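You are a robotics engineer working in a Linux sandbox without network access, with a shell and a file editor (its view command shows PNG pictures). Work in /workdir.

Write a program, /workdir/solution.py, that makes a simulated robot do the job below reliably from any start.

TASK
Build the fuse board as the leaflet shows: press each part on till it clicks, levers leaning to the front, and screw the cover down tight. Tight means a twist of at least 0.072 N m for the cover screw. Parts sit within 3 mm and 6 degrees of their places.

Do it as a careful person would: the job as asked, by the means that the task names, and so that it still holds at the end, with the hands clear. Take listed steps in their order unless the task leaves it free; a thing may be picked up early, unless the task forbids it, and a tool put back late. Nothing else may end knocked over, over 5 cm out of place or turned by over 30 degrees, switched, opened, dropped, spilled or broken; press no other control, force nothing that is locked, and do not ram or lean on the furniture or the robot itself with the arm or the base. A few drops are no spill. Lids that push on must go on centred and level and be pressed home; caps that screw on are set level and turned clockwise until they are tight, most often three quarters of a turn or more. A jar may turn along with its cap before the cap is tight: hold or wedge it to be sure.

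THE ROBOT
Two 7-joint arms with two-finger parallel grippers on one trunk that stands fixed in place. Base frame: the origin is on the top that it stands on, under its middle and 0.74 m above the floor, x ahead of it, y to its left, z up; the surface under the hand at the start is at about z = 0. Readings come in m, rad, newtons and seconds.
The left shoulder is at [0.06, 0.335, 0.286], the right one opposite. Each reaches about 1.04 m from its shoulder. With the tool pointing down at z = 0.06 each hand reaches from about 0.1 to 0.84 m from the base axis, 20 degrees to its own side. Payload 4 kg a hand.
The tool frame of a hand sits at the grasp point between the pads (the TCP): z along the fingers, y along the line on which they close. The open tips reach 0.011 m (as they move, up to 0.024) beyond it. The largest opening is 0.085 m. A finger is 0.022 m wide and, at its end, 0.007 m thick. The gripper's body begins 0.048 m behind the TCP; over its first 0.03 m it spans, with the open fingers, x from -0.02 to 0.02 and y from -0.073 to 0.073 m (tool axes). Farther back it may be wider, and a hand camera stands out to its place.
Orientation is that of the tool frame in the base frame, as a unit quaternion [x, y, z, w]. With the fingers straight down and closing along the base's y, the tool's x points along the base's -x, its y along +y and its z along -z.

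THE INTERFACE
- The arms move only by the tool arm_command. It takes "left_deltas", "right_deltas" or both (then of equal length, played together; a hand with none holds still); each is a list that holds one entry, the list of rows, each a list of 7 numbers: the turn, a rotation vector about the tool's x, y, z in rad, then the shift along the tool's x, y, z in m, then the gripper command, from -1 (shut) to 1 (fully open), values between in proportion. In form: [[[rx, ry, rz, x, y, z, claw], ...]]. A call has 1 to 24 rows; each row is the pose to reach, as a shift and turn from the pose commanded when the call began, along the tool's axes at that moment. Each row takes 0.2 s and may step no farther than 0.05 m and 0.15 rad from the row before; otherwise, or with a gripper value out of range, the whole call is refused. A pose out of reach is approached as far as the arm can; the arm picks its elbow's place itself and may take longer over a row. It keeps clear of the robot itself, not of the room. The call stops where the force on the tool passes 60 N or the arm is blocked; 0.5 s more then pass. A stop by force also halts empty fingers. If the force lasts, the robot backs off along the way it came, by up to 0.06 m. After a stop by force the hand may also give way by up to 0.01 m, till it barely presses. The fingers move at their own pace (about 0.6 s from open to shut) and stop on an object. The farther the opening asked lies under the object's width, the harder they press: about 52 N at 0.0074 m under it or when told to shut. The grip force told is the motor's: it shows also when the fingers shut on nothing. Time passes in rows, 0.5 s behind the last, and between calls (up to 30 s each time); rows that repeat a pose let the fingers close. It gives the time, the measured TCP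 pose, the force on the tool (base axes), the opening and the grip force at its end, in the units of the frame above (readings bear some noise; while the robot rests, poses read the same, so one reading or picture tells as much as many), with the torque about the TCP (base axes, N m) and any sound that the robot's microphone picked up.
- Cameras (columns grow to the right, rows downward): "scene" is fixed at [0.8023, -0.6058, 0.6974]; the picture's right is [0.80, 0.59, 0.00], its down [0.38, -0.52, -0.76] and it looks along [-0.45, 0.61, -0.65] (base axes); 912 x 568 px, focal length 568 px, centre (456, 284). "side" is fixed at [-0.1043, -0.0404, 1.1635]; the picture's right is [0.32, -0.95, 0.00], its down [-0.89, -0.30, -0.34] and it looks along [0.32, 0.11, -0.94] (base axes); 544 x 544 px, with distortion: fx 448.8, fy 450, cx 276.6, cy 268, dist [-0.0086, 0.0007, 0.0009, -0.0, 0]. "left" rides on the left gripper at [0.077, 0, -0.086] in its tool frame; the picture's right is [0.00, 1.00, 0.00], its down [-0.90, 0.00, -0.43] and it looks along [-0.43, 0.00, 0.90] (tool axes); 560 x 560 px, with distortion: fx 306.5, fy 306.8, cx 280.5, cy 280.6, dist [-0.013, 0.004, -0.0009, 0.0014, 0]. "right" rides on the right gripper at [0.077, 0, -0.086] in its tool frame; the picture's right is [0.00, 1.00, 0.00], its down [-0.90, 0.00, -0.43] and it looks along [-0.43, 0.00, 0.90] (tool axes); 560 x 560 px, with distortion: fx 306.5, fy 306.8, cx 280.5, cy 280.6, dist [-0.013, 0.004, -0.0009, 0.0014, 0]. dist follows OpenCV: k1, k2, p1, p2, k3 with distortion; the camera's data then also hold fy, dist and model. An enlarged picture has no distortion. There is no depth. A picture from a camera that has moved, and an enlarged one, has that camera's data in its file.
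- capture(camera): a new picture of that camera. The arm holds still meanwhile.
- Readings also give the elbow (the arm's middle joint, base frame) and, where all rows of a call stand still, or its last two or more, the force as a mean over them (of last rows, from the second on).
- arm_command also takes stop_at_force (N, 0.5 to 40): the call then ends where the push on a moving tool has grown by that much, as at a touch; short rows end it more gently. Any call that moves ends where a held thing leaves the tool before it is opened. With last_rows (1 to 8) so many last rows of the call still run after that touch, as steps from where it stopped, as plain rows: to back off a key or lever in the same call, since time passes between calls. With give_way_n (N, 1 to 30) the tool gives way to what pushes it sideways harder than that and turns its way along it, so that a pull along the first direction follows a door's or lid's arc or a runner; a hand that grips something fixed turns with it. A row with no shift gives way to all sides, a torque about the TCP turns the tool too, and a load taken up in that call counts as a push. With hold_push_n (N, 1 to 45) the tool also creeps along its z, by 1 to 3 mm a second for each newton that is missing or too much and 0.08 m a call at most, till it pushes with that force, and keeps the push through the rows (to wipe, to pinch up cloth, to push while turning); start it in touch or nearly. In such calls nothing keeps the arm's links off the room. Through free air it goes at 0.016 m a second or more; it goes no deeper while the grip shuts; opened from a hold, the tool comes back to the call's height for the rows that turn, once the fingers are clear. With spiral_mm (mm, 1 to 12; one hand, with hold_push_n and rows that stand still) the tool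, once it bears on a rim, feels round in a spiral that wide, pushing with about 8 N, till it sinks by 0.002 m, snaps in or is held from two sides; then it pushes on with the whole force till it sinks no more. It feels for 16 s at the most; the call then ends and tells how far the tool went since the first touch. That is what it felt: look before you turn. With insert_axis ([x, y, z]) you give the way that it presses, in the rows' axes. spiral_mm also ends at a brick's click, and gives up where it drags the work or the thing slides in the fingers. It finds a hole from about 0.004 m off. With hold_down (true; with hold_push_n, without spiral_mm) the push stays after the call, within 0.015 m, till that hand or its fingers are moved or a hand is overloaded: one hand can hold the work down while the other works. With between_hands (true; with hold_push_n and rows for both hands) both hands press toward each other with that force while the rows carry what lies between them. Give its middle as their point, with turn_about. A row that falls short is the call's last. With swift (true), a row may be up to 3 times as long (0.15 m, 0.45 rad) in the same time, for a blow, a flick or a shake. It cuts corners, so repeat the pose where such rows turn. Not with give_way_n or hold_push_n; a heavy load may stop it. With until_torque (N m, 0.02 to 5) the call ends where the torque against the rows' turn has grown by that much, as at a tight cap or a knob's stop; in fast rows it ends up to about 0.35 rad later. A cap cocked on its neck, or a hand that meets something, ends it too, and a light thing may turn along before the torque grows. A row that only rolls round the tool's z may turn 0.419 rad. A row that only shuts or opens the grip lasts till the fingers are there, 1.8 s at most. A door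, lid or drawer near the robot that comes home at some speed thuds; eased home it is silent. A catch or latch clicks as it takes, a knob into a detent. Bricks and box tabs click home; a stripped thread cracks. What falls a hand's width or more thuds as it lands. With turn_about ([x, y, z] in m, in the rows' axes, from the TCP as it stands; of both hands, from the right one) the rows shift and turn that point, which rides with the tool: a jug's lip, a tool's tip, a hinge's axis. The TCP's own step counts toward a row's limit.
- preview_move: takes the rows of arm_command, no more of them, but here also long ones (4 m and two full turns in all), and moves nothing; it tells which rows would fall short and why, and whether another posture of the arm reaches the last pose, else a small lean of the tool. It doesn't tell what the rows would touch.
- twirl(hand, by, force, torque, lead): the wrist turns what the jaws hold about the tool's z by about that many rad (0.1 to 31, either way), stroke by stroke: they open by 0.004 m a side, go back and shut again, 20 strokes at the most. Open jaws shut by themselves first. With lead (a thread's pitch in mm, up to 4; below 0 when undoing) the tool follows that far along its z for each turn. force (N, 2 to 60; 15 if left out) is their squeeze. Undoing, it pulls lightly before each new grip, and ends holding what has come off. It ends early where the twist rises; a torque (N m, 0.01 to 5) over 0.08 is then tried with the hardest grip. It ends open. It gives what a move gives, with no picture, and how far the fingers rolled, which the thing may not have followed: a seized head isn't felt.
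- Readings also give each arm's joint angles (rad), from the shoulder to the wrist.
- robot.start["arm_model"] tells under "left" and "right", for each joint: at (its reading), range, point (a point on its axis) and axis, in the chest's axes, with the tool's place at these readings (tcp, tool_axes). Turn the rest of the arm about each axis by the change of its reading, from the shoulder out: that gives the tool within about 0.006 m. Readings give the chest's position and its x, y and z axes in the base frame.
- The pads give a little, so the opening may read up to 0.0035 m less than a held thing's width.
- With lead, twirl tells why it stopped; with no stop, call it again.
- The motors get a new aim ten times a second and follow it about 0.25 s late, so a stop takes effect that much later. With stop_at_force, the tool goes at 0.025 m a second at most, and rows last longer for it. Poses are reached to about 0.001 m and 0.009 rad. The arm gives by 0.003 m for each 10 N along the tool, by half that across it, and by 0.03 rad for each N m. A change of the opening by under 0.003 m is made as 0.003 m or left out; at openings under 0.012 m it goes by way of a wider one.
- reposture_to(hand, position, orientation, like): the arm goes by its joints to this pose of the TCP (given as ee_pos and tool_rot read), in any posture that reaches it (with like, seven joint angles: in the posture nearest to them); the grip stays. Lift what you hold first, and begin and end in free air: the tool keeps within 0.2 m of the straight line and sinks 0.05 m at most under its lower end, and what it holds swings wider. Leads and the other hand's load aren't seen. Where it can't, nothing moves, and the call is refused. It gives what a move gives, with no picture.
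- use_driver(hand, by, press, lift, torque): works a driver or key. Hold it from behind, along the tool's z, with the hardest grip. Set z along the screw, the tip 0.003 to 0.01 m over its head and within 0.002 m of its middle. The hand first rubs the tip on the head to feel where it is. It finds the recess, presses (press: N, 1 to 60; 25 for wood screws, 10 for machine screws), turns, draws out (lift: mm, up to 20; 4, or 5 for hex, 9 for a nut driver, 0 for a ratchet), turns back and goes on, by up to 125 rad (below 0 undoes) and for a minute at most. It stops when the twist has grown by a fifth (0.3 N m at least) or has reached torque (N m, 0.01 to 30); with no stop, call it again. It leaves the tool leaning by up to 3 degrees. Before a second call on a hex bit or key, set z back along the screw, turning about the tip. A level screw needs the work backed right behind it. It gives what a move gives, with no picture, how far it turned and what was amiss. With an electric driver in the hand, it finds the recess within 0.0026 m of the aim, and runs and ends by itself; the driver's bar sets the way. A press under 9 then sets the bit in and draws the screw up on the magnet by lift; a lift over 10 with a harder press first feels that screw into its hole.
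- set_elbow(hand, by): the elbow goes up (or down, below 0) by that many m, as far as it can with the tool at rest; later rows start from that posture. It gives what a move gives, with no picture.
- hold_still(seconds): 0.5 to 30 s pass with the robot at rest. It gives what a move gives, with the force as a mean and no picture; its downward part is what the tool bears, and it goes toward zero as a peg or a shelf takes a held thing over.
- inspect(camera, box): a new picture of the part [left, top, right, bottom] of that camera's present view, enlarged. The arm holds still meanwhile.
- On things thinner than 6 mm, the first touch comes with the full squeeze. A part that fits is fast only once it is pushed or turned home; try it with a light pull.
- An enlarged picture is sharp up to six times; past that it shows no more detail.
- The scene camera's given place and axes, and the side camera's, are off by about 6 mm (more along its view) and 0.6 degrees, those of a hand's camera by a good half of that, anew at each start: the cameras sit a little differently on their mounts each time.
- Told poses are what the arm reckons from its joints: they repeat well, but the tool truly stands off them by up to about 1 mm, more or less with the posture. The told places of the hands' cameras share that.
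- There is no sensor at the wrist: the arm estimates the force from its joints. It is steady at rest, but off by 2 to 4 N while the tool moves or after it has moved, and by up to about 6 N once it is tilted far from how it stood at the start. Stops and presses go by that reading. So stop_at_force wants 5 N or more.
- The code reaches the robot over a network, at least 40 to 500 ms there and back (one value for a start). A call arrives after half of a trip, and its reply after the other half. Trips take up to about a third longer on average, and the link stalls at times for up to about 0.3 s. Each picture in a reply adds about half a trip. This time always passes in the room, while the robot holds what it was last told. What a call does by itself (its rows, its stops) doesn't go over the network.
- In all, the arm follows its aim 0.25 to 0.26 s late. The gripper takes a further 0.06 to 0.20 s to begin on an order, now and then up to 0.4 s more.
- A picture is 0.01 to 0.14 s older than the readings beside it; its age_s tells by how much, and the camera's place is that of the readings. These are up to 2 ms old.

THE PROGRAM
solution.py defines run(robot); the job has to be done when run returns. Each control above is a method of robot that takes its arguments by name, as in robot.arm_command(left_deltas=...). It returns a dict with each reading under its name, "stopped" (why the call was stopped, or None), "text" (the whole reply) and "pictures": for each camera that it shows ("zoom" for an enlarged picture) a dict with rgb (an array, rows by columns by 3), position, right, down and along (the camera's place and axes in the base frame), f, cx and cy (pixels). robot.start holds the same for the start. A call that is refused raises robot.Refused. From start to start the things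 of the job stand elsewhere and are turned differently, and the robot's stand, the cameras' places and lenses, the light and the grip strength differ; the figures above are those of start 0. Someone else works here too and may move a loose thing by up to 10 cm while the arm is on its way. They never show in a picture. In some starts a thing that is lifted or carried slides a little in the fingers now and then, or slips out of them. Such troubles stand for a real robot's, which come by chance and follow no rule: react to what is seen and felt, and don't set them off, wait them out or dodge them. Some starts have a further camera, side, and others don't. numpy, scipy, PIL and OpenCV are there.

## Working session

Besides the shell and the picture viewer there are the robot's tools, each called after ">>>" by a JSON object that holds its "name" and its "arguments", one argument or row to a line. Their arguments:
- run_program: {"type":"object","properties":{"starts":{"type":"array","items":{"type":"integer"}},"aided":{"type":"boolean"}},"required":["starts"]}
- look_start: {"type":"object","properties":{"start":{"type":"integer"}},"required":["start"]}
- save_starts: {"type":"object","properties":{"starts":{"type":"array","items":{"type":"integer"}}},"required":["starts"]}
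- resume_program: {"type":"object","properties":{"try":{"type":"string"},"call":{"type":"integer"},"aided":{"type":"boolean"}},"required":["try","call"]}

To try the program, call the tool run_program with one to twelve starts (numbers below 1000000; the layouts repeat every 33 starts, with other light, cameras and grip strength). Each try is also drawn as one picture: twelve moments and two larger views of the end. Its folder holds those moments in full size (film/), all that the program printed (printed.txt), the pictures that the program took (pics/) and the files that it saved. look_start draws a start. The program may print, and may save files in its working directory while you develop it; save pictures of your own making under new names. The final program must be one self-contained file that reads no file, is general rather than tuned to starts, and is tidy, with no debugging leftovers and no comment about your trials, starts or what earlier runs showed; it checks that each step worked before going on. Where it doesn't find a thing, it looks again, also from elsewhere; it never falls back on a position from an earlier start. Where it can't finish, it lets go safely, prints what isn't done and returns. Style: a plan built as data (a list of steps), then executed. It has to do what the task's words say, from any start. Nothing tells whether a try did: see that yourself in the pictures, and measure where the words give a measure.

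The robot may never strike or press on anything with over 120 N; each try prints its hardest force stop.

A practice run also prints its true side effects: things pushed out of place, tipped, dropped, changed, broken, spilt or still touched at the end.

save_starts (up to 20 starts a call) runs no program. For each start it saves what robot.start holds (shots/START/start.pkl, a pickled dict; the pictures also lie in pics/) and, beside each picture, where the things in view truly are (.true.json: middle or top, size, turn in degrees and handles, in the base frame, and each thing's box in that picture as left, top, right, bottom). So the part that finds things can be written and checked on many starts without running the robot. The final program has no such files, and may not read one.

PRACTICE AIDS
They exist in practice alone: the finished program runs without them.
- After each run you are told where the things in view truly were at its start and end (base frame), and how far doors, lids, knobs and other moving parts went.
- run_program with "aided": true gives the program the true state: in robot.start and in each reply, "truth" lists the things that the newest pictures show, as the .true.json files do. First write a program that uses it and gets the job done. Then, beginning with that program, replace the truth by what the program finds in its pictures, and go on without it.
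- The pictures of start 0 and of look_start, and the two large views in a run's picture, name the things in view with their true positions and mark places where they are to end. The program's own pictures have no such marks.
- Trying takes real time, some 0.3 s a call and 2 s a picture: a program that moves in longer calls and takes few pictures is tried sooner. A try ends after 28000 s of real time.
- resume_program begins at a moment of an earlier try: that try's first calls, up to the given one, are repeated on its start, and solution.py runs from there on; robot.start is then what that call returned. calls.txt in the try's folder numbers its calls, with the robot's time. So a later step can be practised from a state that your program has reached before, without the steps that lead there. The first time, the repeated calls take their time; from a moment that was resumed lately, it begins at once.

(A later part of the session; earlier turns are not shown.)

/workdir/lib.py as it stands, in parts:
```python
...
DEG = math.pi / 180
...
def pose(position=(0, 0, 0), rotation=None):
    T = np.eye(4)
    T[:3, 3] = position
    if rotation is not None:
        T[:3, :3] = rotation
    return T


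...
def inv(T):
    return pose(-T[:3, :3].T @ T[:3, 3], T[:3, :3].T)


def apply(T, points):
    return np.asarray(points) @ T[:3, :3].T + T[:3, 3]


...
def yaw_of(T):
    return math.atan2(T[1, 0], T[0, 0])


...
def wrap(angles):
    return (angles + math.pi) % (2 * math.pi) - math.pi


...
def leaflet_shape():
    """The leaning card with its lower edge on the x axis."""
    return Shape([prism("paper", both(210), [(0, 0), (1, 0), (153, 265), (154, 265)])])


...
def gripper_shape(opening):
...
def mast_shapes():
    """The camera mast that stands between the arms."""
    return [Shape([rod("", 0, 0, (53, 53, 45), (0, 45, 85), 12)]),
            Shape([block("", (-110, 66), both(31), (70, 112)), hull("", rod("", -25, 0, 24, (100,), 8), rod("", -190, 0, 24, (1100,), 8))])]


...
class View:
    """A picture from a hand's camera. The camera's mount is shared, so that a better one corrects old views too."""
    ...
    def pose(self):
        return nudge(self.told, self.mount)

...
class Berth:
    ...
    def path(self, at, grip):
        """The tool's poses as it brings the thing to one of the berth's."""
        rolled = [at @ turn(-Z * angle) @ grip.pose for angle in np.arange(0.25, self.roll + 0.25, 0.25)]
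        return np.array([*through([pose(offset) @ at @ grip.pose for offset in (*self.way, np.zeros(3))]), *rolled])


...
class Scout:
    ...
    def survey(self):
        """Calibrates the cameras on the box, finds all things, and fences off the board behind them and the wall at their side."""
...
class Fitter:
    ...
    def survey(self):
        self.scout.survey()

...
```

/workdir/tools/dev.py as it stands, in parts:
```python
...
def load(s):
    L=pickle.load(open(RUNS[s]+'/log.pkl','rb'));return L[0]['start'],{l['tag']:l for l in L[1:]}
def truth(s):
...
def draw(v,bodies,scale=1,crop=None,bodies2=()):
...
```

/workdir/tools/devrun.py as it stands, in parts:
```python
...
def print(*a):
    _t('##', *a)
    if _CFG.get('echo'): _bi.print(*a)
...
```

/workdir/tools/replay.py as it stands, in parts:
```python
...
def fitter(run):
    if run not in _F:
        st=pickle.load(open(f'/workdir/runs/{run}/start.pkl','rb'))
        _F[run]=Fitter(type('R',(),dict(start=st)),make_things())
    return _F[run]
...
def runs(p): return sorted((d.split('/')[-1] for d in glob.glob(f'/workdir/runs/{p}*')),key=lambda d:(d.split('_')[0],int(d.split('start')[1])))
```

View /workdir/tmp/o.png

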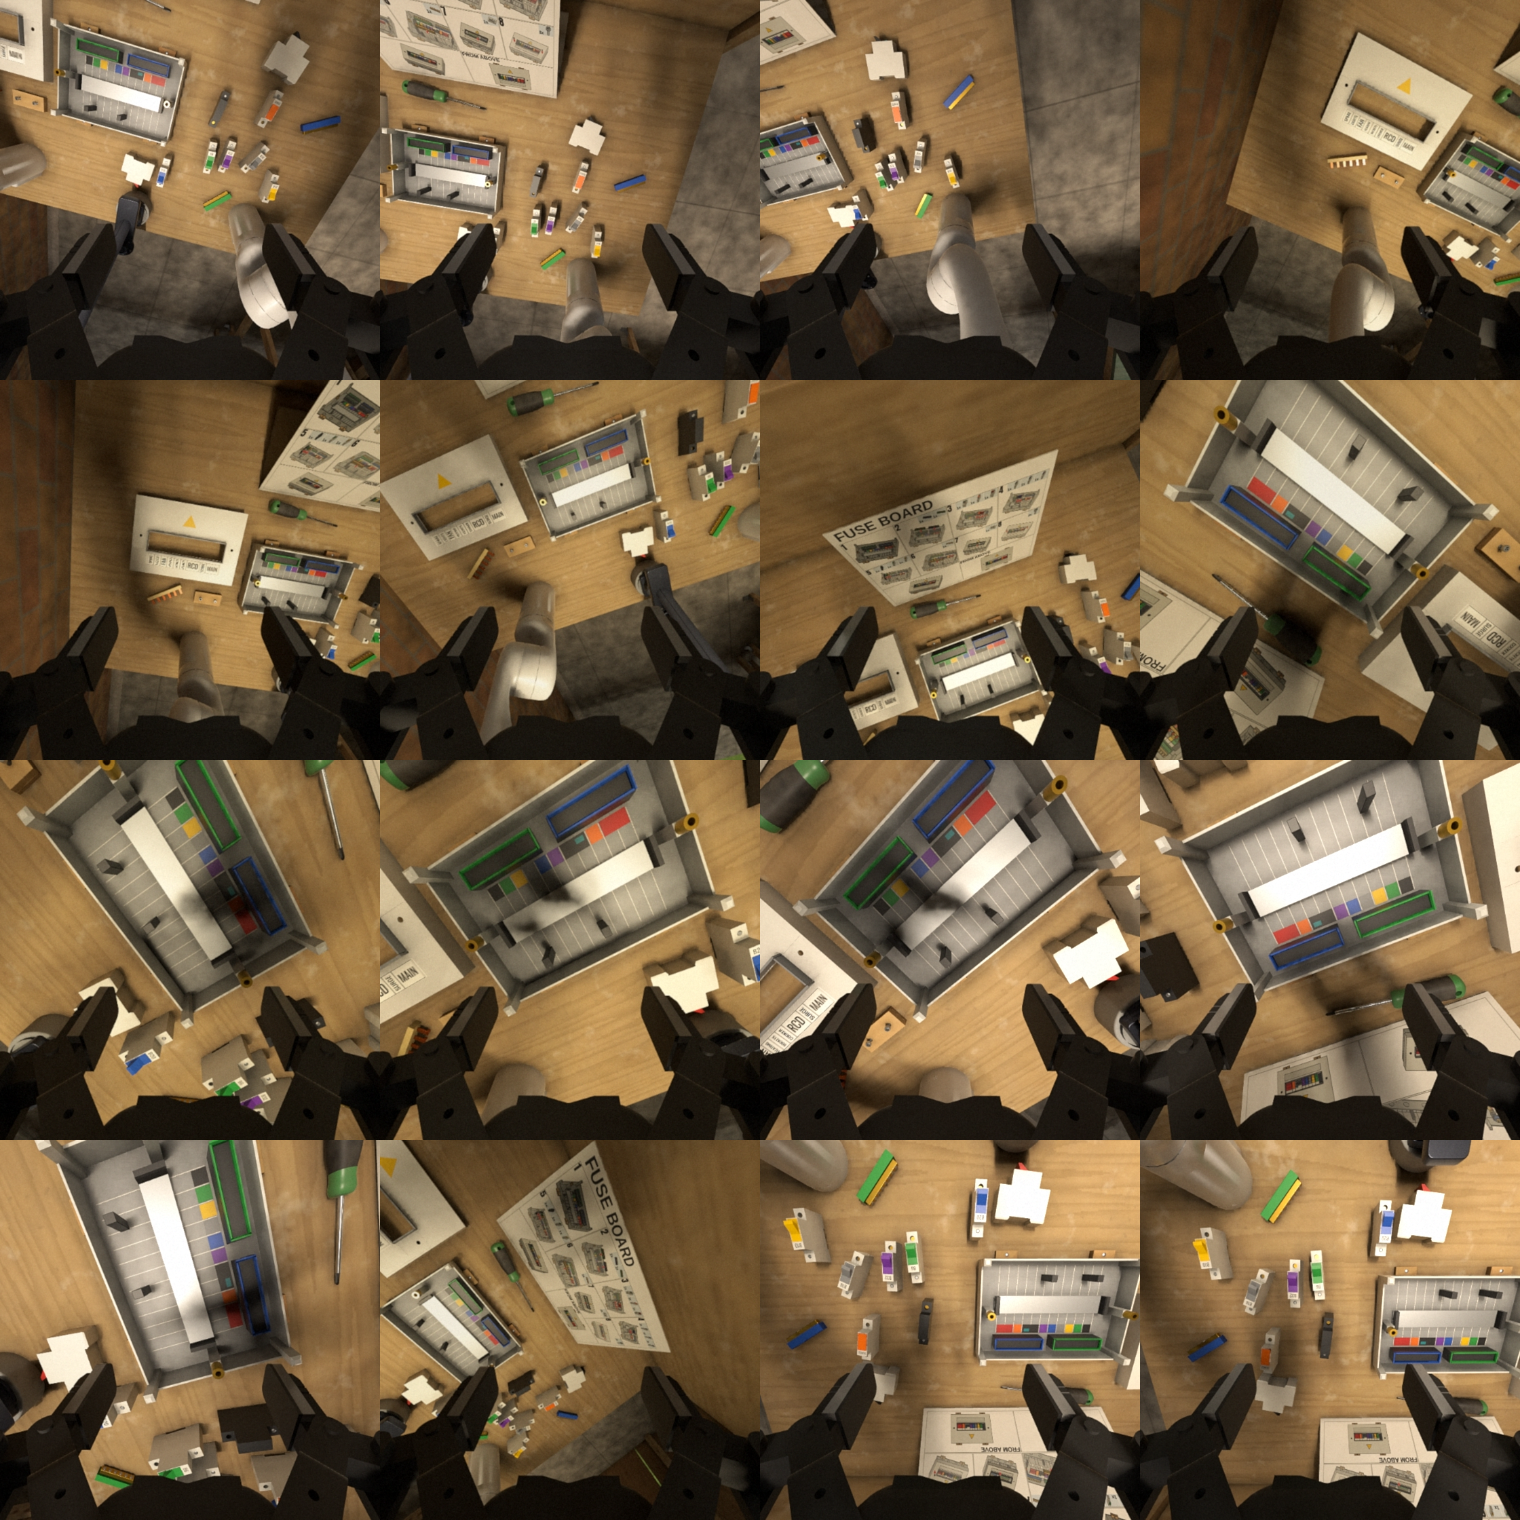

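>>> {"name": "run_program", "arguments": {
  "starts": [204,300,301,302,303,304,305,306,307,308],
  "aided": true
}}

```text
start 204: the program ran to its end; ended at 129 s after 49 calls; force stops 0; side effects: none; picture: runs/051_start204/film.png
truly, at the start (base frame, m): fuse board cover middle [0.383, 0.41, 0.025], turned -89.0 degrees; blank module middle [0.335, -0.156, 0.036], turned -97.0 degrees; green breaker middle [0.219, -0.17, 0.041], turned -86.0 degrees; yellow breaker middle [0.184, -0.35, 0.041], turned -87.0 degrees; grey breaker middle [0.248, -0.28, 0.041], turned -115.0 degrees; blue breaker middle [0.146, -0.063, 0.041], turned -92.0 degrees; purple breaker middle [0.234, -0.21, 0.041], turned -93.0 degrees; earth leakage trip middle [0.48, -0.271, 0.018], turned -49.0 degrees; surge module middle [0.367, -0.268, 0.037], turned -99.0 degrees; main isolator middle [0.12, 0.011, 0.018], turned 137.0 degrees; busbar middle [0.215, 0.445, 0.01], turned 122.0 degrees; green terminal bar middle [0.091, -0.233, 0.008], turned 139.0 degrees; blue terminal bar middle [0.368, -0.415, 0.008], turned -60.0 degrees; leaflet middle [0.649, 0.038, 0.133], turned -89.0 degrees; green screwdriver middle [0.507, 0.106, 0.015], turned -95.0 degrees
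truly, at the end (base frame, m): fuse board cover middle [0.383, 0.41, 0.025], turned -89.0 degrees; blank module middle [0.335, -0.156, 0.036], turned -97.0 degrees; green breaker middle [0.219, -0.17, 0.041], turned -86.0 degrees; yellow breaker middle [0.184, -0.35, 0.041], turned -87.0 degrees; grey breaker middle [0.248, -0.28, 0.041], turned -115.0 degrees; blue breaker middle [0.146, -0.063, 0.041], turned -92.0 degrees; purple breaker middle [0.234, -0.21, 0.041], turned -93.0 degrees; earth leakage trip middle [0.48, -0.271, 0.018], turned -49.0 degrees; surge module middle [0.367, -0.268, 0.037], turned -99.0 degrees; main isolator middle [0.12, 0.011, 0.018], turned 137.0 degrees; busbar middle [0.215, 0.445, 0.01], turned 122.0 degrees; green terminal bar middle [0.091, -0.233, 0.008], turned 139.0 degrees; blue terminal bar middle [0.368, -0.415, 0.008], turned -60.0 degrees

start 300: the program ran to its end; ended at 122 s after 46 calls; force stops 0; side effects: none; picture: runs/051_start300/film.png
truly, at the start (base frame, m): fuse board cover middle [0.395, 0.533, 0.025], turned -98.0 degrees; blank module middle [0.304, 0.006, 0.036], turned -102.0 degrees; green breaker middle [0.224, -0.078, 0.041], turned -102.0 degrees; yellow breaker middle [0.244, -0.276, 0.041], turned -64.0 degrees; grey breaker middle [0.138, -0.168, 0.041], turned -63.0 degrees; blue breaker middle [0.156, 0.034, 0.041], turned -82.0 degrees; purple breaker middle [0.252, -0.166, 0.041], turned -69.0 degrees; earth leakage trip middle [0.5, -0.293, 0.018], turned -133.0 degrees; surge module middle [0.363, -0.221, 0.037], turned -85.0 degrees; main isolator middle [0.476, -0.136, 0.018], turned 134.0 degrees; busbar middle [0.158, 0.389, 0.01], turned -84.0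 degrees; green terminal bar middle [0.417, -0.01, 0.008], turned -62.0 degrees; blue terminal bar middle [0.114, 0.178, 0.008], turned -103.0 degrees; leaflet middle [0.649, 0.211, 0.133], turned -88.0 degrees; green screwdriver middle [0.502, 0.194, 0.015], turned -92.0 degrees
truly, at the end (base frame, m): fuse board cover middle [0.395, 0.533, 0.025], turned -98.0 degrees; blank module middle [0.304, 0.006, 0.036], turned -102.0 degrees; green breaker middle [0.224, -0.078, 0.041], turned -102.0 degrees; yellow breaker middle [0.244, -0.276, 0.041], turned -64.0 degrees; grey breaker middle [0.138, -0.168, 0.041], turned -63.0 degrees; blue breaker middle [0.156, 0.034, 0.041], turned -82.0 degrees; purple breaker middle [0.252, -0.166, 0.041], turned -69.0 degrees; earth leakage trip middle [0.5, -0.293, 0.018], turned -133.0 degrees; surge module middle [0.363, -0.221, 0.037], turned -85.0 degrees; main isolator middle [0.476, -0.136, 0.018], turned 134.0 degrees; busbar middle [0.158, 0.389, 0.01], turned -84.0 degrees; green terminal bar middle [0.417, -0.01, 0.008], turned -62.0 degrees; blue terminal bar middle [0.114, 0.178, 0.008], turned -103.0 degrees; leaflet middle [0.649, 0.211, 0.133], turned -88.0 degrees

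start 301: the program ran to its end; ended at 128 s after 48 calls; force stops 0; side effects: none; picture: runs/051_start301/film.png
truly, at the start (base frame, m): fuse board cover middle [0.394, 0.519, 0.025], turned -83.0 degrees; blank module middle [0.457, 0.025, 0.036], turned -74.0 degrees; green breaker middle [0.128, -0.06, 0.041], turned -110.0 degrees; yellow breaker middle [0.141, -0.256, 0.041], turned -100.0 degrees; grey breaker middle [0.281, -0.232, 0.041], turned -107.0 degrees; blue breaker middle [0.251, -0.06, 0.041], turned -76.0 degrees; purple breaker middle [0.157, -0.144, 0.041], turned -91.0 degrees; earth leakage trip middle [0.013, -0.152, 0.018], turned 71.0 degrees; surge module middle [0.349, -0.182, 0.037], turned -84.0 degrees; main isolator middle [0.364, -0.035, 0.018], turned -157.0 degrees; busbar middle [0.12, 0.44, 0.01], turned 68.0 degrees; green terminal bar middle [0.419, -0.258, 0.008], turned 169.0 degrees; blue terminal bar middle [0.561, -0.143, 0.008], turned 59.0 degrees; cover screw middle [0.225, 0.442, 0.016], turned -90.0 degrees; cover screw middle [0.225, 0.398, 0.016], turned -90.0 degrees; green screwdriver middle [0.466, 0.236, 0.015], turned -95.0 degrees
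truly, at the end (base frame, m): fuse board cover middle [0.394, 0.519, 0.025], turned -83.0 degrees; blank module middle [0.457, 0.025, 0.036], turned -74.0 degrees; green breaker middle [0.128, -0.06, 0.041], turned -110.0 degrees; yellow breaker middle [0.141, -0.256, 0.041], turned -100.0 degrees; grey breaker middle [0.281, -0.232, 0.041], turned -107.0 degrees; blue breaker middle [0.251, -0.06, 0.041], turned -76.0 degrees; purple breaker middle [0.157, -0.144, 0.041], turned -91.0 degrees; earth leakage trip middle [0.013, -0.152, 0.018], turned 71.0 degrees; surge module middle [0.349, -0.182, 0.037], turned -84.0 degrees; main isolator middle [0.364, -0.035, 0.018], turned -157.0 degrees; busbar middle [0.12, 0.44, 0.01], turned 68.0 degrees; green terminal bar middle [0.419, -0.258, 0.008], turned 169.0 degrees; blue terminal bar middle [0.561, -0.143, 0.008], turned 59.0 degrees; cover screw middle [0.225, 0.442, 0.016], turned -90.0 degrees; cover screw middle [0.225, 0.398, 0.016], turned -90.0 degrees

start 302: the program ran to its end; ended at 132 s after 48 calls; force stops 0; side effects: none; picture: runs/051_start302/film.png
truly, at the start (base frame, m): fuse board cover middle [0.385, 0.451, 0.025], turned -95.0 degrees; blank module middle [0.33, -0.196, 0.036], turned -87.0 degrees; green breaker middle [0.225, -0.174, 0.041], turned -56.0 degrees; yellow breaker middle [0.286, -0.351, 0.041], turned -64.0 degrees; grey breaker middle [0.277, -0.283, 0.041], turned -74.0 degrees; blue breaker middle [0.331, -0.132, 0.041], turned -121.0 degrees; purple breaker middle [0.227, -0.229, 0.041], turned -88.0 degrees; earth leakage trip middle [0.582, -0.257, 0.018], turned 129.0 degrees; surge module middle [0.391, -0.265, 0.037], turned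 -77.0 degrees; main isolator middle [0.11, -0.174, 0.018], turned -97.0 degrees; busbar middle [0.17, 0.4, 0.01], turned 177.0 degrees; green terminal bar middle [0.438, -0.131, 0.008], turned -86.0 degrees; blue terminal bar middle [0.499, -0.104, 0.008], turned 85.0 degrees; leaflet middle [0.645, 0.131, 0.133], turned -94.0 degrees; green screwdriver middle [0.491, 0.176, 0.015], turned -84.0 degrees
truly, at the end (base frame, m): fuse board cover middle [0.385, 0.451, 0.025], turned -95.0 degrees; blank module middle [0.33, -0.196, 0.036], turned -87.0 degrees; green breaker middle [0.225, -0.174, 0.041], turned -56.0 degrees; yellow breaker middle [0.286, -0.351, 0.041], turned -64.0 degrees; grey breaker middle [0.277, -0.283, 0.041], turned -74.0 degrees; blue breaker middle [0.331, -0.132, 0.041], turned -121.0 degrees; purple breaker middle [0.227, -0.229, 0.041], turned -88.0 degrees; earth leakage trip middle [0.582, -0.257, 0.018], turned 129.0 degrees; surge module middle [0.391, -0.265, 0.037], turned -77.0 degrees; main isolator middle [0.11, -0.174, 0.018], turned -97.0 degrees; busbar middle [0.17, 0.4, 0.01], turned 177.0 degrees; green terminal bar middle [0.438, -0.131, 0.008], turned -86.0 degrees; blue terminal bar middle [0.499, -0.104, 0.008], turned 85.0 degrees; leaflet middle [0.645, 0.131, 0.133], turned -94.0 degrees

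start 303: the program ran to its end; ended at 146 s after 49 calls; force stops 0; side effects: none; picture: runs/051_start303/film.png
truly, at the start (base frame, m): fuse board cover middle [0.383, 0.41, 0.025], turned -89.0 degrees; blank module middle [0.335, -0.156, 0.036], turned -97.0 degrees; green breaker middle [0.219, -0.17, 0.041], turned -86.0 degrees; yellow breaker middle [0.184, -0.35, 0.041], turned -87.0 degrees; grey breaker middle [0.248, -0.28, 0.041], turned -115.0 degrees; blue breaker middle [0.146, -0.063, 0.041], turned -92.0 degrees; purple breaker middle [0.234, -0.21, 0.041], turned -93.0 degrees; earth leakage trip middle [0.48, -0.271, 0.018], turned -49.0 degrees; surge module middle [0.367, -0.268, 0.037], turned -99.0 degrees; main isolator middle [0.12, 0.011, 0.018], turned 137.0 degrees; busbar middle [0.215, 0.445, 0.01], turned 122.0 degrees; green terminal bar middle [0.091, -0.233, 0.008], turned 139.0 degrees; blue terminal bar middle [0.368, -0.415, 0.008], turned -60.0 degrees; leaflet middle [0.649, 0.038, 0.133], turned -89.0 degrees; green screwdriver middle [0.507, 0.106, 0.015], turned -95.0 degrees
truly, at the end (base frame, m): fuse board cover middle [0.383, 0.41, 0.025], turned -89.0 degrees; blank module middle [0.335, -0.156, 0.036], turned -97.0 degrees; green breaker middle [0.219, -0.17, 0.041], turned -86.0 degrees; yellow breaker middle [0.184, -0.35, 0.041], turned -87.0 degrees; grey breaker middle [0.248, -0.28, 0.041], turned -115.0 degrees; blue breaker middle [0.146, -0.063, 0.041], turned -92.0 degrees; purple breaker middle [0.234, -0.21, 0.041], turned -93.0 degrees; earth leakage trip middle [0.48, -0.271, 0.018], turned -49.0 degrees; surge module middle [0.367, -0.268, 0.037], turned -99.0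 degrees; main isolator middle [0.12, 0.011, 0.018], turned 137.0 degrees; busbar middle [0.215, 0.445, 0.01], turned 122.0 degrees; green terminal bar middle [0.091, -0.233, 0.008], turned 139.0 degrees; blue terminal bar middle [0.368, -0.415, 0.008], turned -60.0 degrees

start 304: the program ran to its end; ended at 128 s after 48 calls; force stops 0; side effects: none; picture: runs/051_start304/film.png
truly, at the start (base frame, m): fuse board cover middle [0.405, 0.391, 0.025], turned -87.0 degrees; blank module middle [0.311, -0.21, 0.036], turned -95.0 degrees; green breaker middle [0.211, -0.167, 0.041], turned -96.0 degrees; yellow breaker middle [0.218, -0.368, 0.041], turned -112.0 degrees; grey breaker middle [0.333, -0.336, 0.041], turned -82.0 degrees; blue breaker middle [0.359, -0.123, 0.041], turned -60.0 degrees; purple breaker middle [0.25, -0.272, 0.041], turned -88.0 degrees; earth leakage trip middle [0.088, -0.168, 0.018], turned -7.0 degrees; surge module middle [0.464, -0.321, 0.037], turned -104.0 degrees; main isolator middle [0.466, -0.212, 0.018], turned 153.0 degrees; busbar middle [0.137, 0.513, 0.01], turned 64.0 degrees; green terminal bar middle [0.358, -0.274, 0.008], turned 9.0 degrees; blue terminal bar middle [0.479, -0.113, 0.008], turned -178.0 degrees; cover screw middle [0.226, 0.342, 0.016], turned -90.0 degrees; cover screw middle [0.226, 0.298, 0.016], turned -90.0 degrees; green screwdriver middle [0.483, 0.11, 0.015], turned -94.0 degrees
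truly, at the end (base frame, m): fuse board cover middle [0.405, 0.391, 0.025], turned -87.0 degrees; blank module middle [0.311, -0.21, 0.036], turned -95.0 degrees; green breaker middle [0.211, -0.167, 0.041], turned -96.0 degrees; yellow breaker middle [0.218, -0.368, 0.041], turned -112.0 degrees; grey breaker middle [0.333, -0.336, 0.041], turned -82.0 degrees; blue breaker middle [0.359, -0.123, 0.041], turned -60.0 degrees; purple breaker middle [0.25, -0.272, 0.041], turned -88.0 degrees; earth leakage trip middle [0.088, -0.168, 0.018], turned -7.0 degrees; surge module middle [0.464, -0.321, 0.037], turned -104.0 degrees; main isolator middle [0.466, -0.212, 0.018], turned 153.0 degrees; busbar middle [0.137, 0.513, 0.01], turned 64.0 degrees; green terminal bar middle [0.358, -0.274, 0.008], turned 9.0 degrees; blue terminal bar middle [0.479, -0.113, 0.008], turned -178.0 degrees; leaflet middle [0.631, 0.147, 0.133], turned -90.0 degrees

start 305: the program ran to its end; ended at 130 s after 49 calls; force stops 0; side effects: none; picture: runs/051_start305/film.png
truly, at the start (base frame, m): fuse board cover middle [0.395, 0.4, 0.025], turned -89.0 degrees; blank module middle [0.391, -0.177, 0.036], turned -89.0 degrees; green breaker middle [0.365, -0.098, 0.041], turned -87.0 degrees; yellow breaker middle [0.233, -0.327, 0.041], turned -88.0 degrees; grey breaker middle [0.232, -0.177, 0.041], turned -111.0 degrees; blue breaker middle [0.117, -0.038, 0.041], turned -101.0 degrees; purple breaker middle [0.237, -0.233, 0.041], turned -94.0 degrees; earth leakage trip middle [0.368, -0.278, 0.041], turned -83.0 degrees; surge module middle [0.367, -0.33, 0.037], turned -98.0 degrees; main isolator middle [0.12, -0.174, 0.018], turned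 53.0 degrees; busbar middle [0.215, 0.459, 0.01], turned 9.0 degrees; green terminal bar middle [0.49, -0.314, 0.008], turned 157.0 degrees; blue terminal bar middle [0.474, -0.227, 0.008], turned -9.0 degrees; cover screw middle [0.225, 0.342, 0.016], turned -90.0 degrees; cover screw middle [0.225, 0.298, 0.016], turned -90.0 degrees; leaflet middle [0.625, 0.086, 0.133], turned -91.0 degrees
truly, at the end (base frame, m): fuse board cover middle [0.395, 0.4, 0.025], turned -89.0 degrees; blank module middle [0.391, -0.177, 0.036], turned -89.0 degrees; green breaker middle [0.365, -0.098, 0.041], turned -87.0 degrees; yellow breaker middle [0.233, -0.327, 0.041], turned -88.0 degrees; grey breaker middle [0.232, -0.177, 0.041], turned -111.0 degrees; blue breaker middle [0.117, -0.038, 0.041], turned -101.0 degrees; purple breaker middle [0.237, -0.233, 0.041], turned -94.0 degrees; earth leakage trip middle [0.368, -0.278, 0.041], turned -83.0 degrees; surge module middle [0.367, -0.33, 0.037], turned -98.0 degrees; main isolator middle [0.12, -0.174, 0.018], turned 53.0 degrees; busbar middle [0.215, 0.459, 0.01], turned 9.0 degrees; green terminal bar middle [0.49, -0.314, 0.008], turned 157.0 degrees; blue terminal bar middle [0.474, -0.227, 0.008], turned -9.0 degrees; cover screw middle [0.225, 0.342, 0.016], turned -90.0 degrees; cover screw middle [0.225, 0.298, 0.016], turned -90.0 degrees; leaflet middle [0.625, 0.086, 0.133], turned -91.0 degrees

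start 306: the program ran to its end; ended at 124 s after 48 calls; force stops 0; side effects: none; picture: runs/051_start306/film.png
truly, at the start (base frame, m): fuse board cover middle [0.376, 0.389, 0.025], turned -97.0 degrees; blank module middle [0.286, -0.17, 0.036], turned -98.0 degrees; green breaker middle [0.144, -0.145, 0.041], turned -122.0 degrees; yellow breaker middle [0.277, -0.391, 0.041], turned -124.0 degrees; grey breaker middle [0.154, -0.283, 0.041], turned -107.0 degrees; blue breaker middle [0.152, -0.014, 0.041], turned -123.0 degrees; purple breaker middle [0.14, -0.229, 0.041], turned -99.0 degrees; earth leakage trip middle [0.592, -0.304, 0.018], turned -65.0 degrees; surge module middle [0.35, -0.245, 0.037], turned -67.0 degrees; main isolator middle [0.464, -0.245, 0.018], turned 63.0 degrees; busbar middle [0.109, 0.149, 0.01], turned -91.0 degrees; green terminal bar middle [0.396, -0.139, 0.008], turned 17.0 degrees; blue terminal bar middle [0.39, -0.43, 0.008], turned -130.0 degrees; leaflet middle [0.637, 0.087, 0.133], turned -91.0 degrees; green screwdriver middle [0.486, 0.074, 0.015], turned -97.0 degrees
truly, at the end (base frame, m): fuse board cover middle [0.376, 0.389, 0.025], turned -97.0 degrees; blank module middle [0.286, -0.17, 0.036], turned -98.0 degrees; green breaker middle [0.144, -0.145, 0.041], turned -122.0 degrees; yellow breaker middle [0.277, -0.391, 0.041], turned -124.0 degrees; grey breaker middle [0.154, -0.283, 0.041], turned -107.0 degrees; blue breaker middle [0.152, -0.014, 0.041], turned -123.0 degrees; purple breaker middle [0.14, -0.229, 0.041], turned -99.0 degrees; earth leakage trip middle [0.592, -0.304, 0.018], turned -65.0 degrees; surge module middle [0.35, -0.245, 0.037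], turned -67.0 degrees; main isolator middle [0.464, -0.245, 0.018], turned 63.0 degrees; busbar middle [0.109, 0.149, 0.01], turned -91.0 degrees; green terminal bar middle [0.396, -0.139, 0.008], turned 17.0 degrees; blue terminal bar middle [0.39, -0.43, 0.008], turned -130.0 degrees; leaflet middle [0.637, 0.087, 0.133], turned -91.0 degrees

start 307: the program ran to its end; ended at 130 s after 49 calls; force stops 0; side effects: none; picture: runs/051_start307/film.png
truly, at the start (base frame, m): fuse board cover middle [0.359, 0.484, 0.025], turned -93.0 degrees; blank module middle [0.294, -0.18, 0.036], turned -70.0 degrees; green breaker middle [0.133, -0.107, 0.041], turned -88.0 degrees; yellow breaker middle [0.083, -0.174, 0.041], turned -128.0 degrees; grey breaker middle [0.229, -0.263, 0.041], turned -86.0 degrees; blue breaker middle [0.238, -0.082, 0.041], turned -54.0 degrees; purple breaker middle [0.189, -0.158, 0.041], turned -104.0 degrees; earth leakage trip middle [0.193, -0.382, 0.018], turned -92.0 degrees; surge module middle [0.323, -0.301, 0.037], turned -91.0 degrees; main isolator middle [0.41, -0.139, 0.018], turned 150.0 degrees; busbar middle [0.029, 0.446, 0.01], turned -78.0 degrees; green terminal bar middle [0.478, -0.246, 0.008], turned 130.0 degrees; blue terminal bar middle [0.398, -0.044, 0.008], turned -165.0 degrees; leaflet middle [0.607, 0.121, 0.133], turned -91.0 degrees; green screwdriver middle [0.437, 0.104, 0.015], turned -100.0 degrees
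truly, at the end (base frame, m): fuse board cover middle [0.359, 0.484, 0.025], turned -93.0 degrees; blank module middle [0.294, -0.18, 0.036], turned -70.0 degrees; green breaker middle [0.133, -0.107, 0.041], turned -88.0 degrees; yellow breaker middle [0.083, -0.174, 0.041], turned -128.0 degrees; grey breaker middle [0.229, -0.263, 0.041], turned -86.0 degrees; blue breaker middle [0.238, -0.082, 0.041], turned -54.0 degrees; purple breaker middle [0.189, -0.158, 0.041], turned -104.0 degrees; earth leakage trip middle [0.193, -0.382, 0.018], turned -92.0 degrees; surge module middle [0.323, -0.301, 0.037], turned -91.0 degrees; main isolator middle [0.41, -0.139, 0.018], turned 150.0 degrees; busbar middle [0.029, 0.446, 0.01], turned -78.0 degrees; green terminal bar middle [0.478, -0.246, 0.008], turned 130.0 degrees; blue terminal bar middle [0.398, -0.044, 0.008], turned -165.0 degrees

start 308: the program ran to its end; ended at 137 s after 48 calls; force stops 0; side effects: none; picture: runs/051_start308/film.png
truly, at the start (base frame, m): fuse board cover middle [0.385, 0.494, 0.025], turned -79.0 degrees; blank module middle [0.379, -0.094, 0.036], turned -90.0 degrees; green breaker middle [0.217, 0.018, 0.041], turned -92.0 degrees; yellow breaker middle [0.135, -0.24, 0.041], turned -82.0 degrees; grey breaker middle [0.339, -0.195, 0.041], turned -68.0 degrees; blue breaker middle [0.366, -0.005, 0.041], turned -99.0 degrees; purple breaker middle [0.164, -0.067, 0.041], turned -62.0 degrees; earth leakage trip middle [0.091, 0.119, 0.018], turned 65.0 degrees; surge module middle [0.394, -0.271, 0.037], turned -110.0 degrees; main isolator middle [0.559, -0.226, 0.018], turned -44.0 degrees; busbar middle [0.138, 0.503, 0.01], turned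 -115.0 degrees; green terminal bar middle [0.54, -0.142, 0.008], turned 3.0 degrees; blue terminal bar middle [0.5, -0.064, 0.008], turned 24.0 degrees; cover screw middle [0.225, 0.442, 0.016], turned -90.0 degrees; cover screw middle [0.225, 0.398, 0.016], turned -90.0 degrees; leaflet middle [0.629, 0.198, 0.133], turned -90.0 degrees
truly, at the end (base frame, m): fuse board cover middle [0.385, 0.494, 0.025], turned -79.0 degrees; blank module middle [0.379, -0.094, 0.036], turned -90.0 degrees; green breaker middle [0.217, 0.018, 0.041], turned -92.0 degrees; yellow breaker middle [0.135, -0.24, 0.041], turned -82.0 degrees; grey breaker middle [0.339, -0.195, 0.041], turned -68.0 degrees; blue breaker middle [0.366, -0.005, 0.041], turned -99.0 degrees; purple breaker middle [0.164, -0.067, 0.041], turned -62.0 degrees; earth leakage trip middle [0.091, 0.119, 0.018], turned 65.0 degrees; surge module middle [0.394, -0.271, 0.037], turned -110.0 degrees; main isolator middle [0.559, -0.226, 0.018], turned -44.0 degrees; busbar middle [0.138, 0.503, 0.01], turned -115.0 degrees; green terminal bar middle [0.54, -0.142, 0.008], turned 3.0 degrees; blue terminal bar middle [0.5, -0.064, 0.008], turned 24.0 degrees; leaflet middle [0.629, 0.198, 0.133], turned -90.0 degrees
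```

```bash
cd /workdir && cat > tools/repics.py <<'E'
from replay import *
def picviews(run,f):
    """views of a final-build run, rebuilt from its pics/ (hand and mast as the only occluders)"""
    out=[]
    for p in sorted(glob.glob(f'/workdir/runs/{run}/pics/*.png'),key=lambda p:int(os.path.basename(p).split('_')[0])):
        n,cam=os.path.basename(p)[:-4].split('_')[:2]
        if int(n)==0: continue
        j=json.load(open(p[:-4]+'.json')); j['rgb']=cv2.imread(p)[:,:,::-1].copy()
        told=pose(j['position'],Rotation.from_matrix(np.column_stack([j[k] for k in('right','down','along')])).as_matrix())
        if cam not in('left','right'): out.append((int(n),None,View(j,told,np.zeros(6)))); continue
        arm=f.arms[cam=='right']
        out.append((int(n),arm,View(j,told,arm.mount,[(gripper_shape(85),told@inv(arm.camera))]+[(s,np.eye(4)) for s in mast_shapes()])))
    return out
E
cat > tmp/d25.py <<'E'
import sys; sys.path.insert(0,'/workdir/tools')
from repics import *
f=fitter('051_start204'); V=picviews('050_start204',f); it=iter(V); S=f.scout; cur={}
for a in f.arms: a.rise=lambda h:None
def look(arm,*a): n,ar,v=cur.pop('v',None) or next(it); print('look',n,ar.side,arm.side); return v
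S.look=look; f.pilot.travel=lambda *a,**k:True
def ov(arms,*a,**k): cur['v']=next(it); return cur['v'][1]
f.pilot.overlook=ov
def stop(t,*a): print('SEARCH',t.name); raise Stuck
S.search=stop
try: S.survey()
except Stuck: pass
for t in f.planner.things: print(t.name,t.pose is not None and (t.middle*1000,round(yaw_of(t.pose)/DEG),t.seen and round(t.seen.grade,2)))
ims=[draw(v,[(t.shape,t.pose) for t in f.planner.things if t.pose is not None]) for n,a,v in (V[1],V[6],V[11],V[13])]
cv2.imwrite('tmp/o.png',np.vstack([np.hstack(ims[:2]),np.hstack(ims[2:])]))
E
python tmp/d25.py; grep "find" runs/051_start204/trace.txt | cut -c1-700
```

```text
look 12 right right
look 14 right right
look 17 right right
look 22 left left
look 24 left left
look 27 left left
look 30 left left
look 34 left left
look 39 left left
look 42 left left
look 50 right right
look 55 right right
look 58 right right
look 65 left left
box (array([315.03,  84.77,  37.03]), -90, np.float64(0.6))
screw holder (array([225.33, 319.48,  13.  ]), -90, np.float64(0.7))
left screw (array([225.27, 341.48,  16.  ]), -90, None)
right screw (array([225.38, 297.48,  16.  ]), -90, None)
leaflet (array([628.55,  47.63, 132.5 ]), -90, np.float64(0.51))
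isolator (array([117.65,  10.84,  17.8 ]), -6, np.float64(0.63))
surge module (array([ 365.07, -270.13,   37.15]), -99, np.float64(0.66))
earth leakage trip (array([ 478.45, -273.5 ,   17.8 ]), 168, np.float64(0.74))
purple breaker (array([ 231.76, -211.42,   41.  ]), -93, np.float64(0.64))
blue breaker (array([145.29, -63.51,  41.  ]), -93, np.float64(0.63))
grey breaker (array([ 245.57, -280.92,   41.  ]), -115, np.float64(0.63))
yellow breaker (array([ 180.96, -351.39,   41.  ]), -87, np.float64(0.61))
green breaker (array([ 218.14, -171.37,   41.  ]), -87, np.float64(0.64))
blank (array([ 333.3 , -157.51,   36.  ]), -97, np.float64(0.54))
green bar (array([  89.25, -233.6 ,    8.  ]), 139, np.float64(0.76))
blue bar (array([ 364.55, -417.27,    8.  ]), -60, np.float64(0.76))
busbar (array([215.31, 444.9 ,   9.5 ]), 122, np.float64(0.61))
cover (array([383.24, 409.46,  25.  ]), -90, np.float64(0.59))
screwdriver (array([506.89, 106.69,  11.52]), -96, np.float64(0.45))
[0 0s] ## STEP 0 find everything
[9 20s]   find 0.7s box:0.59@[319.3  85.3  37. ]
[11 23s]   find 0.4s box:0.57@[318.2  85.4  37. ]
[13 25s]   find 0.3s box:0.62@[317.7  87.8  37. ]
[17 35s]   find 0.3s box:0.61@[314.2  87.9  37. ]
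[19 37s]   find 0.5s box:0.57@[314.6  88.8  37. ]
[21 40s]   find 0.4s box:0.50@[316.2  88.2  37. ]
[23 43s]   find 0.4s box:0.43@[317.7  86.2  37. ]
[49 129s]   find 0.6s leaflet:0.52@[628.7  70.9 132.5]
[49 129s]   find 1.8s cover:0.61@[383.5 411.9  25. ]
[49 129s]   find 22.2s screwdriver:0.38@[508.6 107.5  11.5] isolator:0.64@[119.9  10.   17.8] earth leakage trip:0.69@[ 480.5 -272.9   17.8] purple breaker:0.62@[ 234.2 -211.6   41. ] blue breaker:0.57@[146.5 -62.7  41. ] grey breaker:0.61@[ 248.2 -280.9   41. ] yellow breaker:0.61@[ 183.6 -351.8   41. ] green breaker:0.61@[ 220.3 -171.7   41. ] busbar:0.59@[215.2 446.9   9.5] surge module:0.62@[ 367.1 -269.9   37.2] blank:0.52@[ 335.  -157.3   36. ] green bar:0.77@[  91.9 -234.3    8. ] blue bar:0.71@[ 367.3 -417.2    8. ] screw holder:0.68@[225.8 321.3  13. ]
```

View /workdir/tmp/o.png

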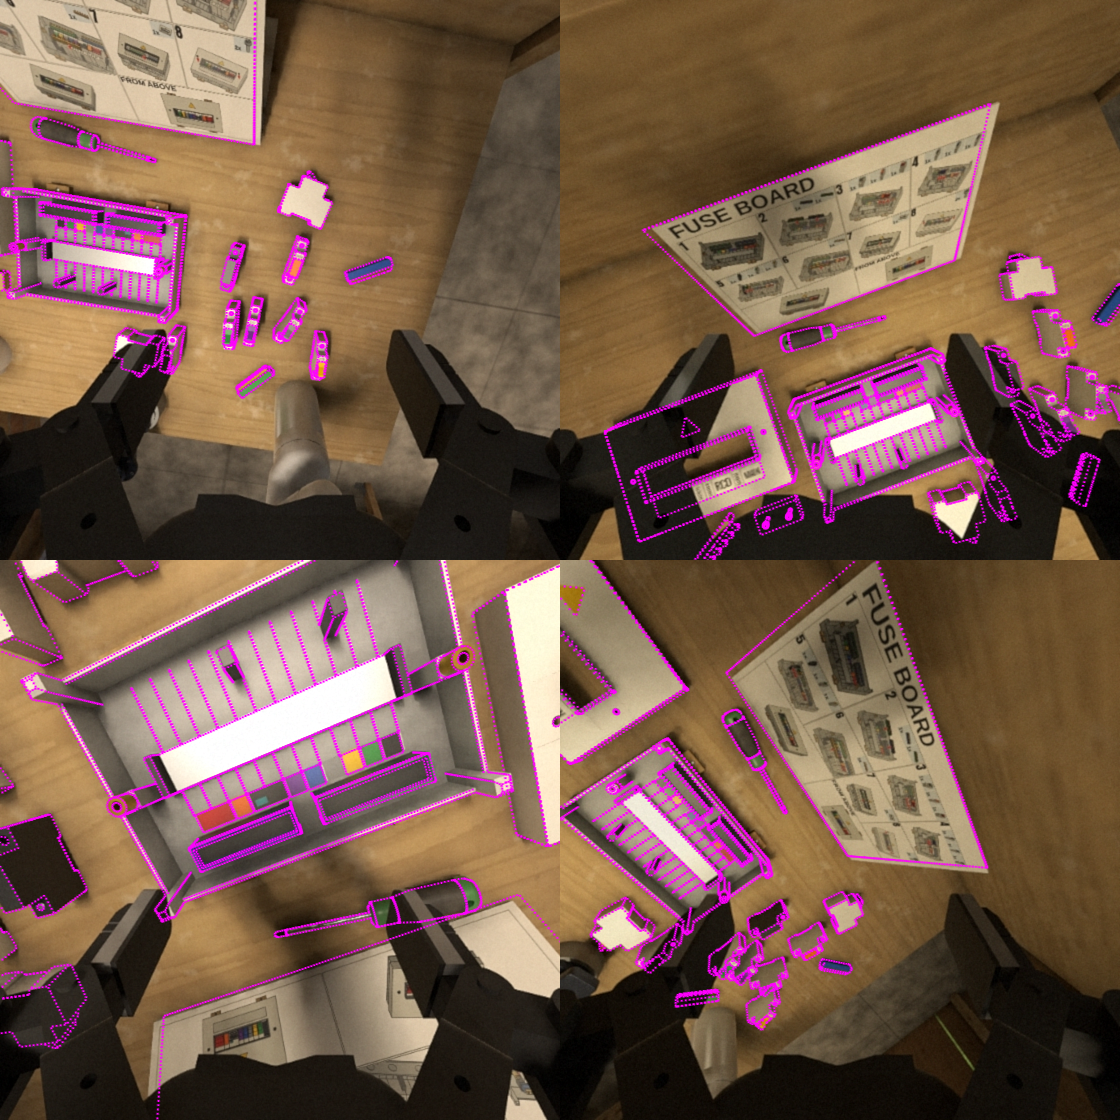

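```bash
cd /workdir && cat > tmp/d26.py <<'E'
import sys; sys.path.insert(0,'/workdir/tools')
from replay import *
for run in runs('04[6-9]')+runs('051'):
    try: S=pickle.load(open(f'/workdir/runs/{run}/state1.pkl','rb'))
    except Exception: continue
    s=int(run.split('start')[1])%33; T=truth(s); th=S['things']
    L=th['leaflet'][0]; m=apply(L,leaflet_shape().middle); t=T.get('leaflet')
    d=(m-t['centre'])@L[:3,:3]*1000 if t else None
    g=sorted((v[2][0],k) for k,v in th.items() if v[2])
    print(run,'leaf',d.round(0) if t else None,t and round(wrap(yaw_of(L)-t['turn']*DEG if 'turn' in t else 0)/DEG,1),'%.2f'%th['leaflet'][2][0],'drv %.2f'%th['screwdriver'][2][0],[(k,round(float(x),2)) for x,k in g if x<0.45 and k not in('screwdriver','leaflet')])
print(T['leaflet'])
E
python tmp/d26.py
```

```text
046_start3 leaf [  0. -20.  -1.] 0.0 0.71 drv 0.56 []
046_start5 leaf [-48. -20.  -1.] 0.0 0.63 drv 0.66 []
046_start7 leaf [ -7. -20.  -1.] 0.0 0.54 drv 0.55 []
046_start8 leaf [ -1. -21.  -1.] 0.0 0.74 drv 0.67 [('isolator', 0.36), ('blue breaker', 0.37), ('green breaker', 0.4)]
046_start9 leaf [-11. -20.  -1.] 0.0 0.65 drv 0.58 [('purple breaker', 0.39), ('green breaker', 0.39)]
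046_start11 leaf None None 0.68 drv 0.36 [('blank', 0.33), ('green breaker', 0.34), ('green bar', 0.34), ('blue bar', 0.35), ('purple breaker', 0.42), ('yellow breaker', 0.42)]
046_start12 leaf None None 0.77 drv 0.57 [('grey breaker', 0.33)]
046_start22 leaf [ -7. -20.  -1.] 0.0 0.68 drv 0.53 []
047_start11 leaf None None 0.75 drv 0.64 []
047_start12 leaf None None 0.73 drv 0.58 []
047_start15 leaf None None 0.82 drv 0.61 []
047_start17 leaf [  5. -20.  -1.] 0.0 0.78 drv 0.64 []
047_start18 leaf [ 39. -19.  -1.] 0.0 0.54 drv 0.44 []
047_start19 leaf [ -5. -19.  -1.] 0.0 0.77 drv 0.59 []
047_start20 leaf [ -5. -20.  -1.] 0.0 0.75 drv 0.56 []
047_start21 leaf [  3. -20.  -1.] 0.0 0.67 drv 0.61 []
047_start23 leaf None None 0.65 drv 0.56 []
048_start24 leaf [  7. -20.  -1.] 0.0 0.65 drv 0.62 []
048_start25 leaf [ -4. -20.  -1.] 0.0 0.78 drv 0.57 []
048_start26 leaf [  5. -20.  -1.] 0.0 0.62 drv 0.61 []
048_start27 leaf [  3. -20.  -1.] 0.0 0.81 drv 0.58 []
048_start28 leaf [ -5. -21.  -1.] 0.0 0.76 drv 0.55 []
048_start29 leaf [  4. -19.  -1.] 0.0 0.72 drv 0.42 []
048_start30 leaf [ -0. -20.  -1.] 0.0 0.73 drv 0.66 []
048_start31 leaf [ -6. -19.  -1.] 0.0 0.58 drv 0.56 []
048_start32 leaf [  7. -21.  -1.] 0.0 0.62 drv 0.60 [('isolator', 0.43)]
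049_start1 leaf [  6. -21.  -1.] 0.0 0.63 drv 0.63 []
049_start8 leaf [ -1. -21.  -1.] 0.0 0.73 drv 0.65 []
049_start9 leaf [-11. -20.  -1.] 0.0 0.62 drv 0.55 []
049_start16 leaf [-32. -20.  -1.] 0.0 0.66 drv 0.56 []
049_start18 leaf [ -2. -20.  -1.] 0.0 0.67 drv 0.43 []
049_start26 leaf [  0. -20.  -1.] 0.0 0.62 drv 0.61 []
049_start27 leaf [  3. -19.  -1.] 0.0 0.78 drv 0.59 []
049_start55 leaf [ -4. -19.  -1.] 0.0 0.83 drv 0.61 []
049_start103 leaf [ -1. -21.  -1.] 0.0 0.72 drv 0.58 []
051_start204 leaf [-33. -20.  -1.] 0.0 0.52 drv 0.39 []
051_start300 leaf [ 11. -20.  -1.] 0.0 0.62 drv 0.59 []
051_start301 leaf [ -4. -21.  -1.] 0.0 0.79 drv 0.55 []
051_start302 leaf [-23. -21.  -1.] 0.0 0.62 drv 0.56 []
051_start303 leaf [  7. -20.  -1.] 0.0 0.72 drv 0.61 []
051_start304 leaf [-18. -20.  -1.] 0.0 0.64 drv 0.59 []
051_start305 leaf [ -9. -20.  -1.] 0.0 0.63 drv 0.58 []
051_start306 leaf [-13. -21.  -1.] 0.0 0.63 drv 0.58 []
051_start307 leaf [ -5. -20.  -1.] 0.0 0.73 drv 0.58 []
051_start308 leaf None None 0.72 drv 0.64 []Traceback (most recent call last):
  File "/workdir/tmp/d26.py", line 11, in <module>
    print(T['leaflet'])
          ~^^^^^^^^^^^
KeyError: 'leaflet'
```

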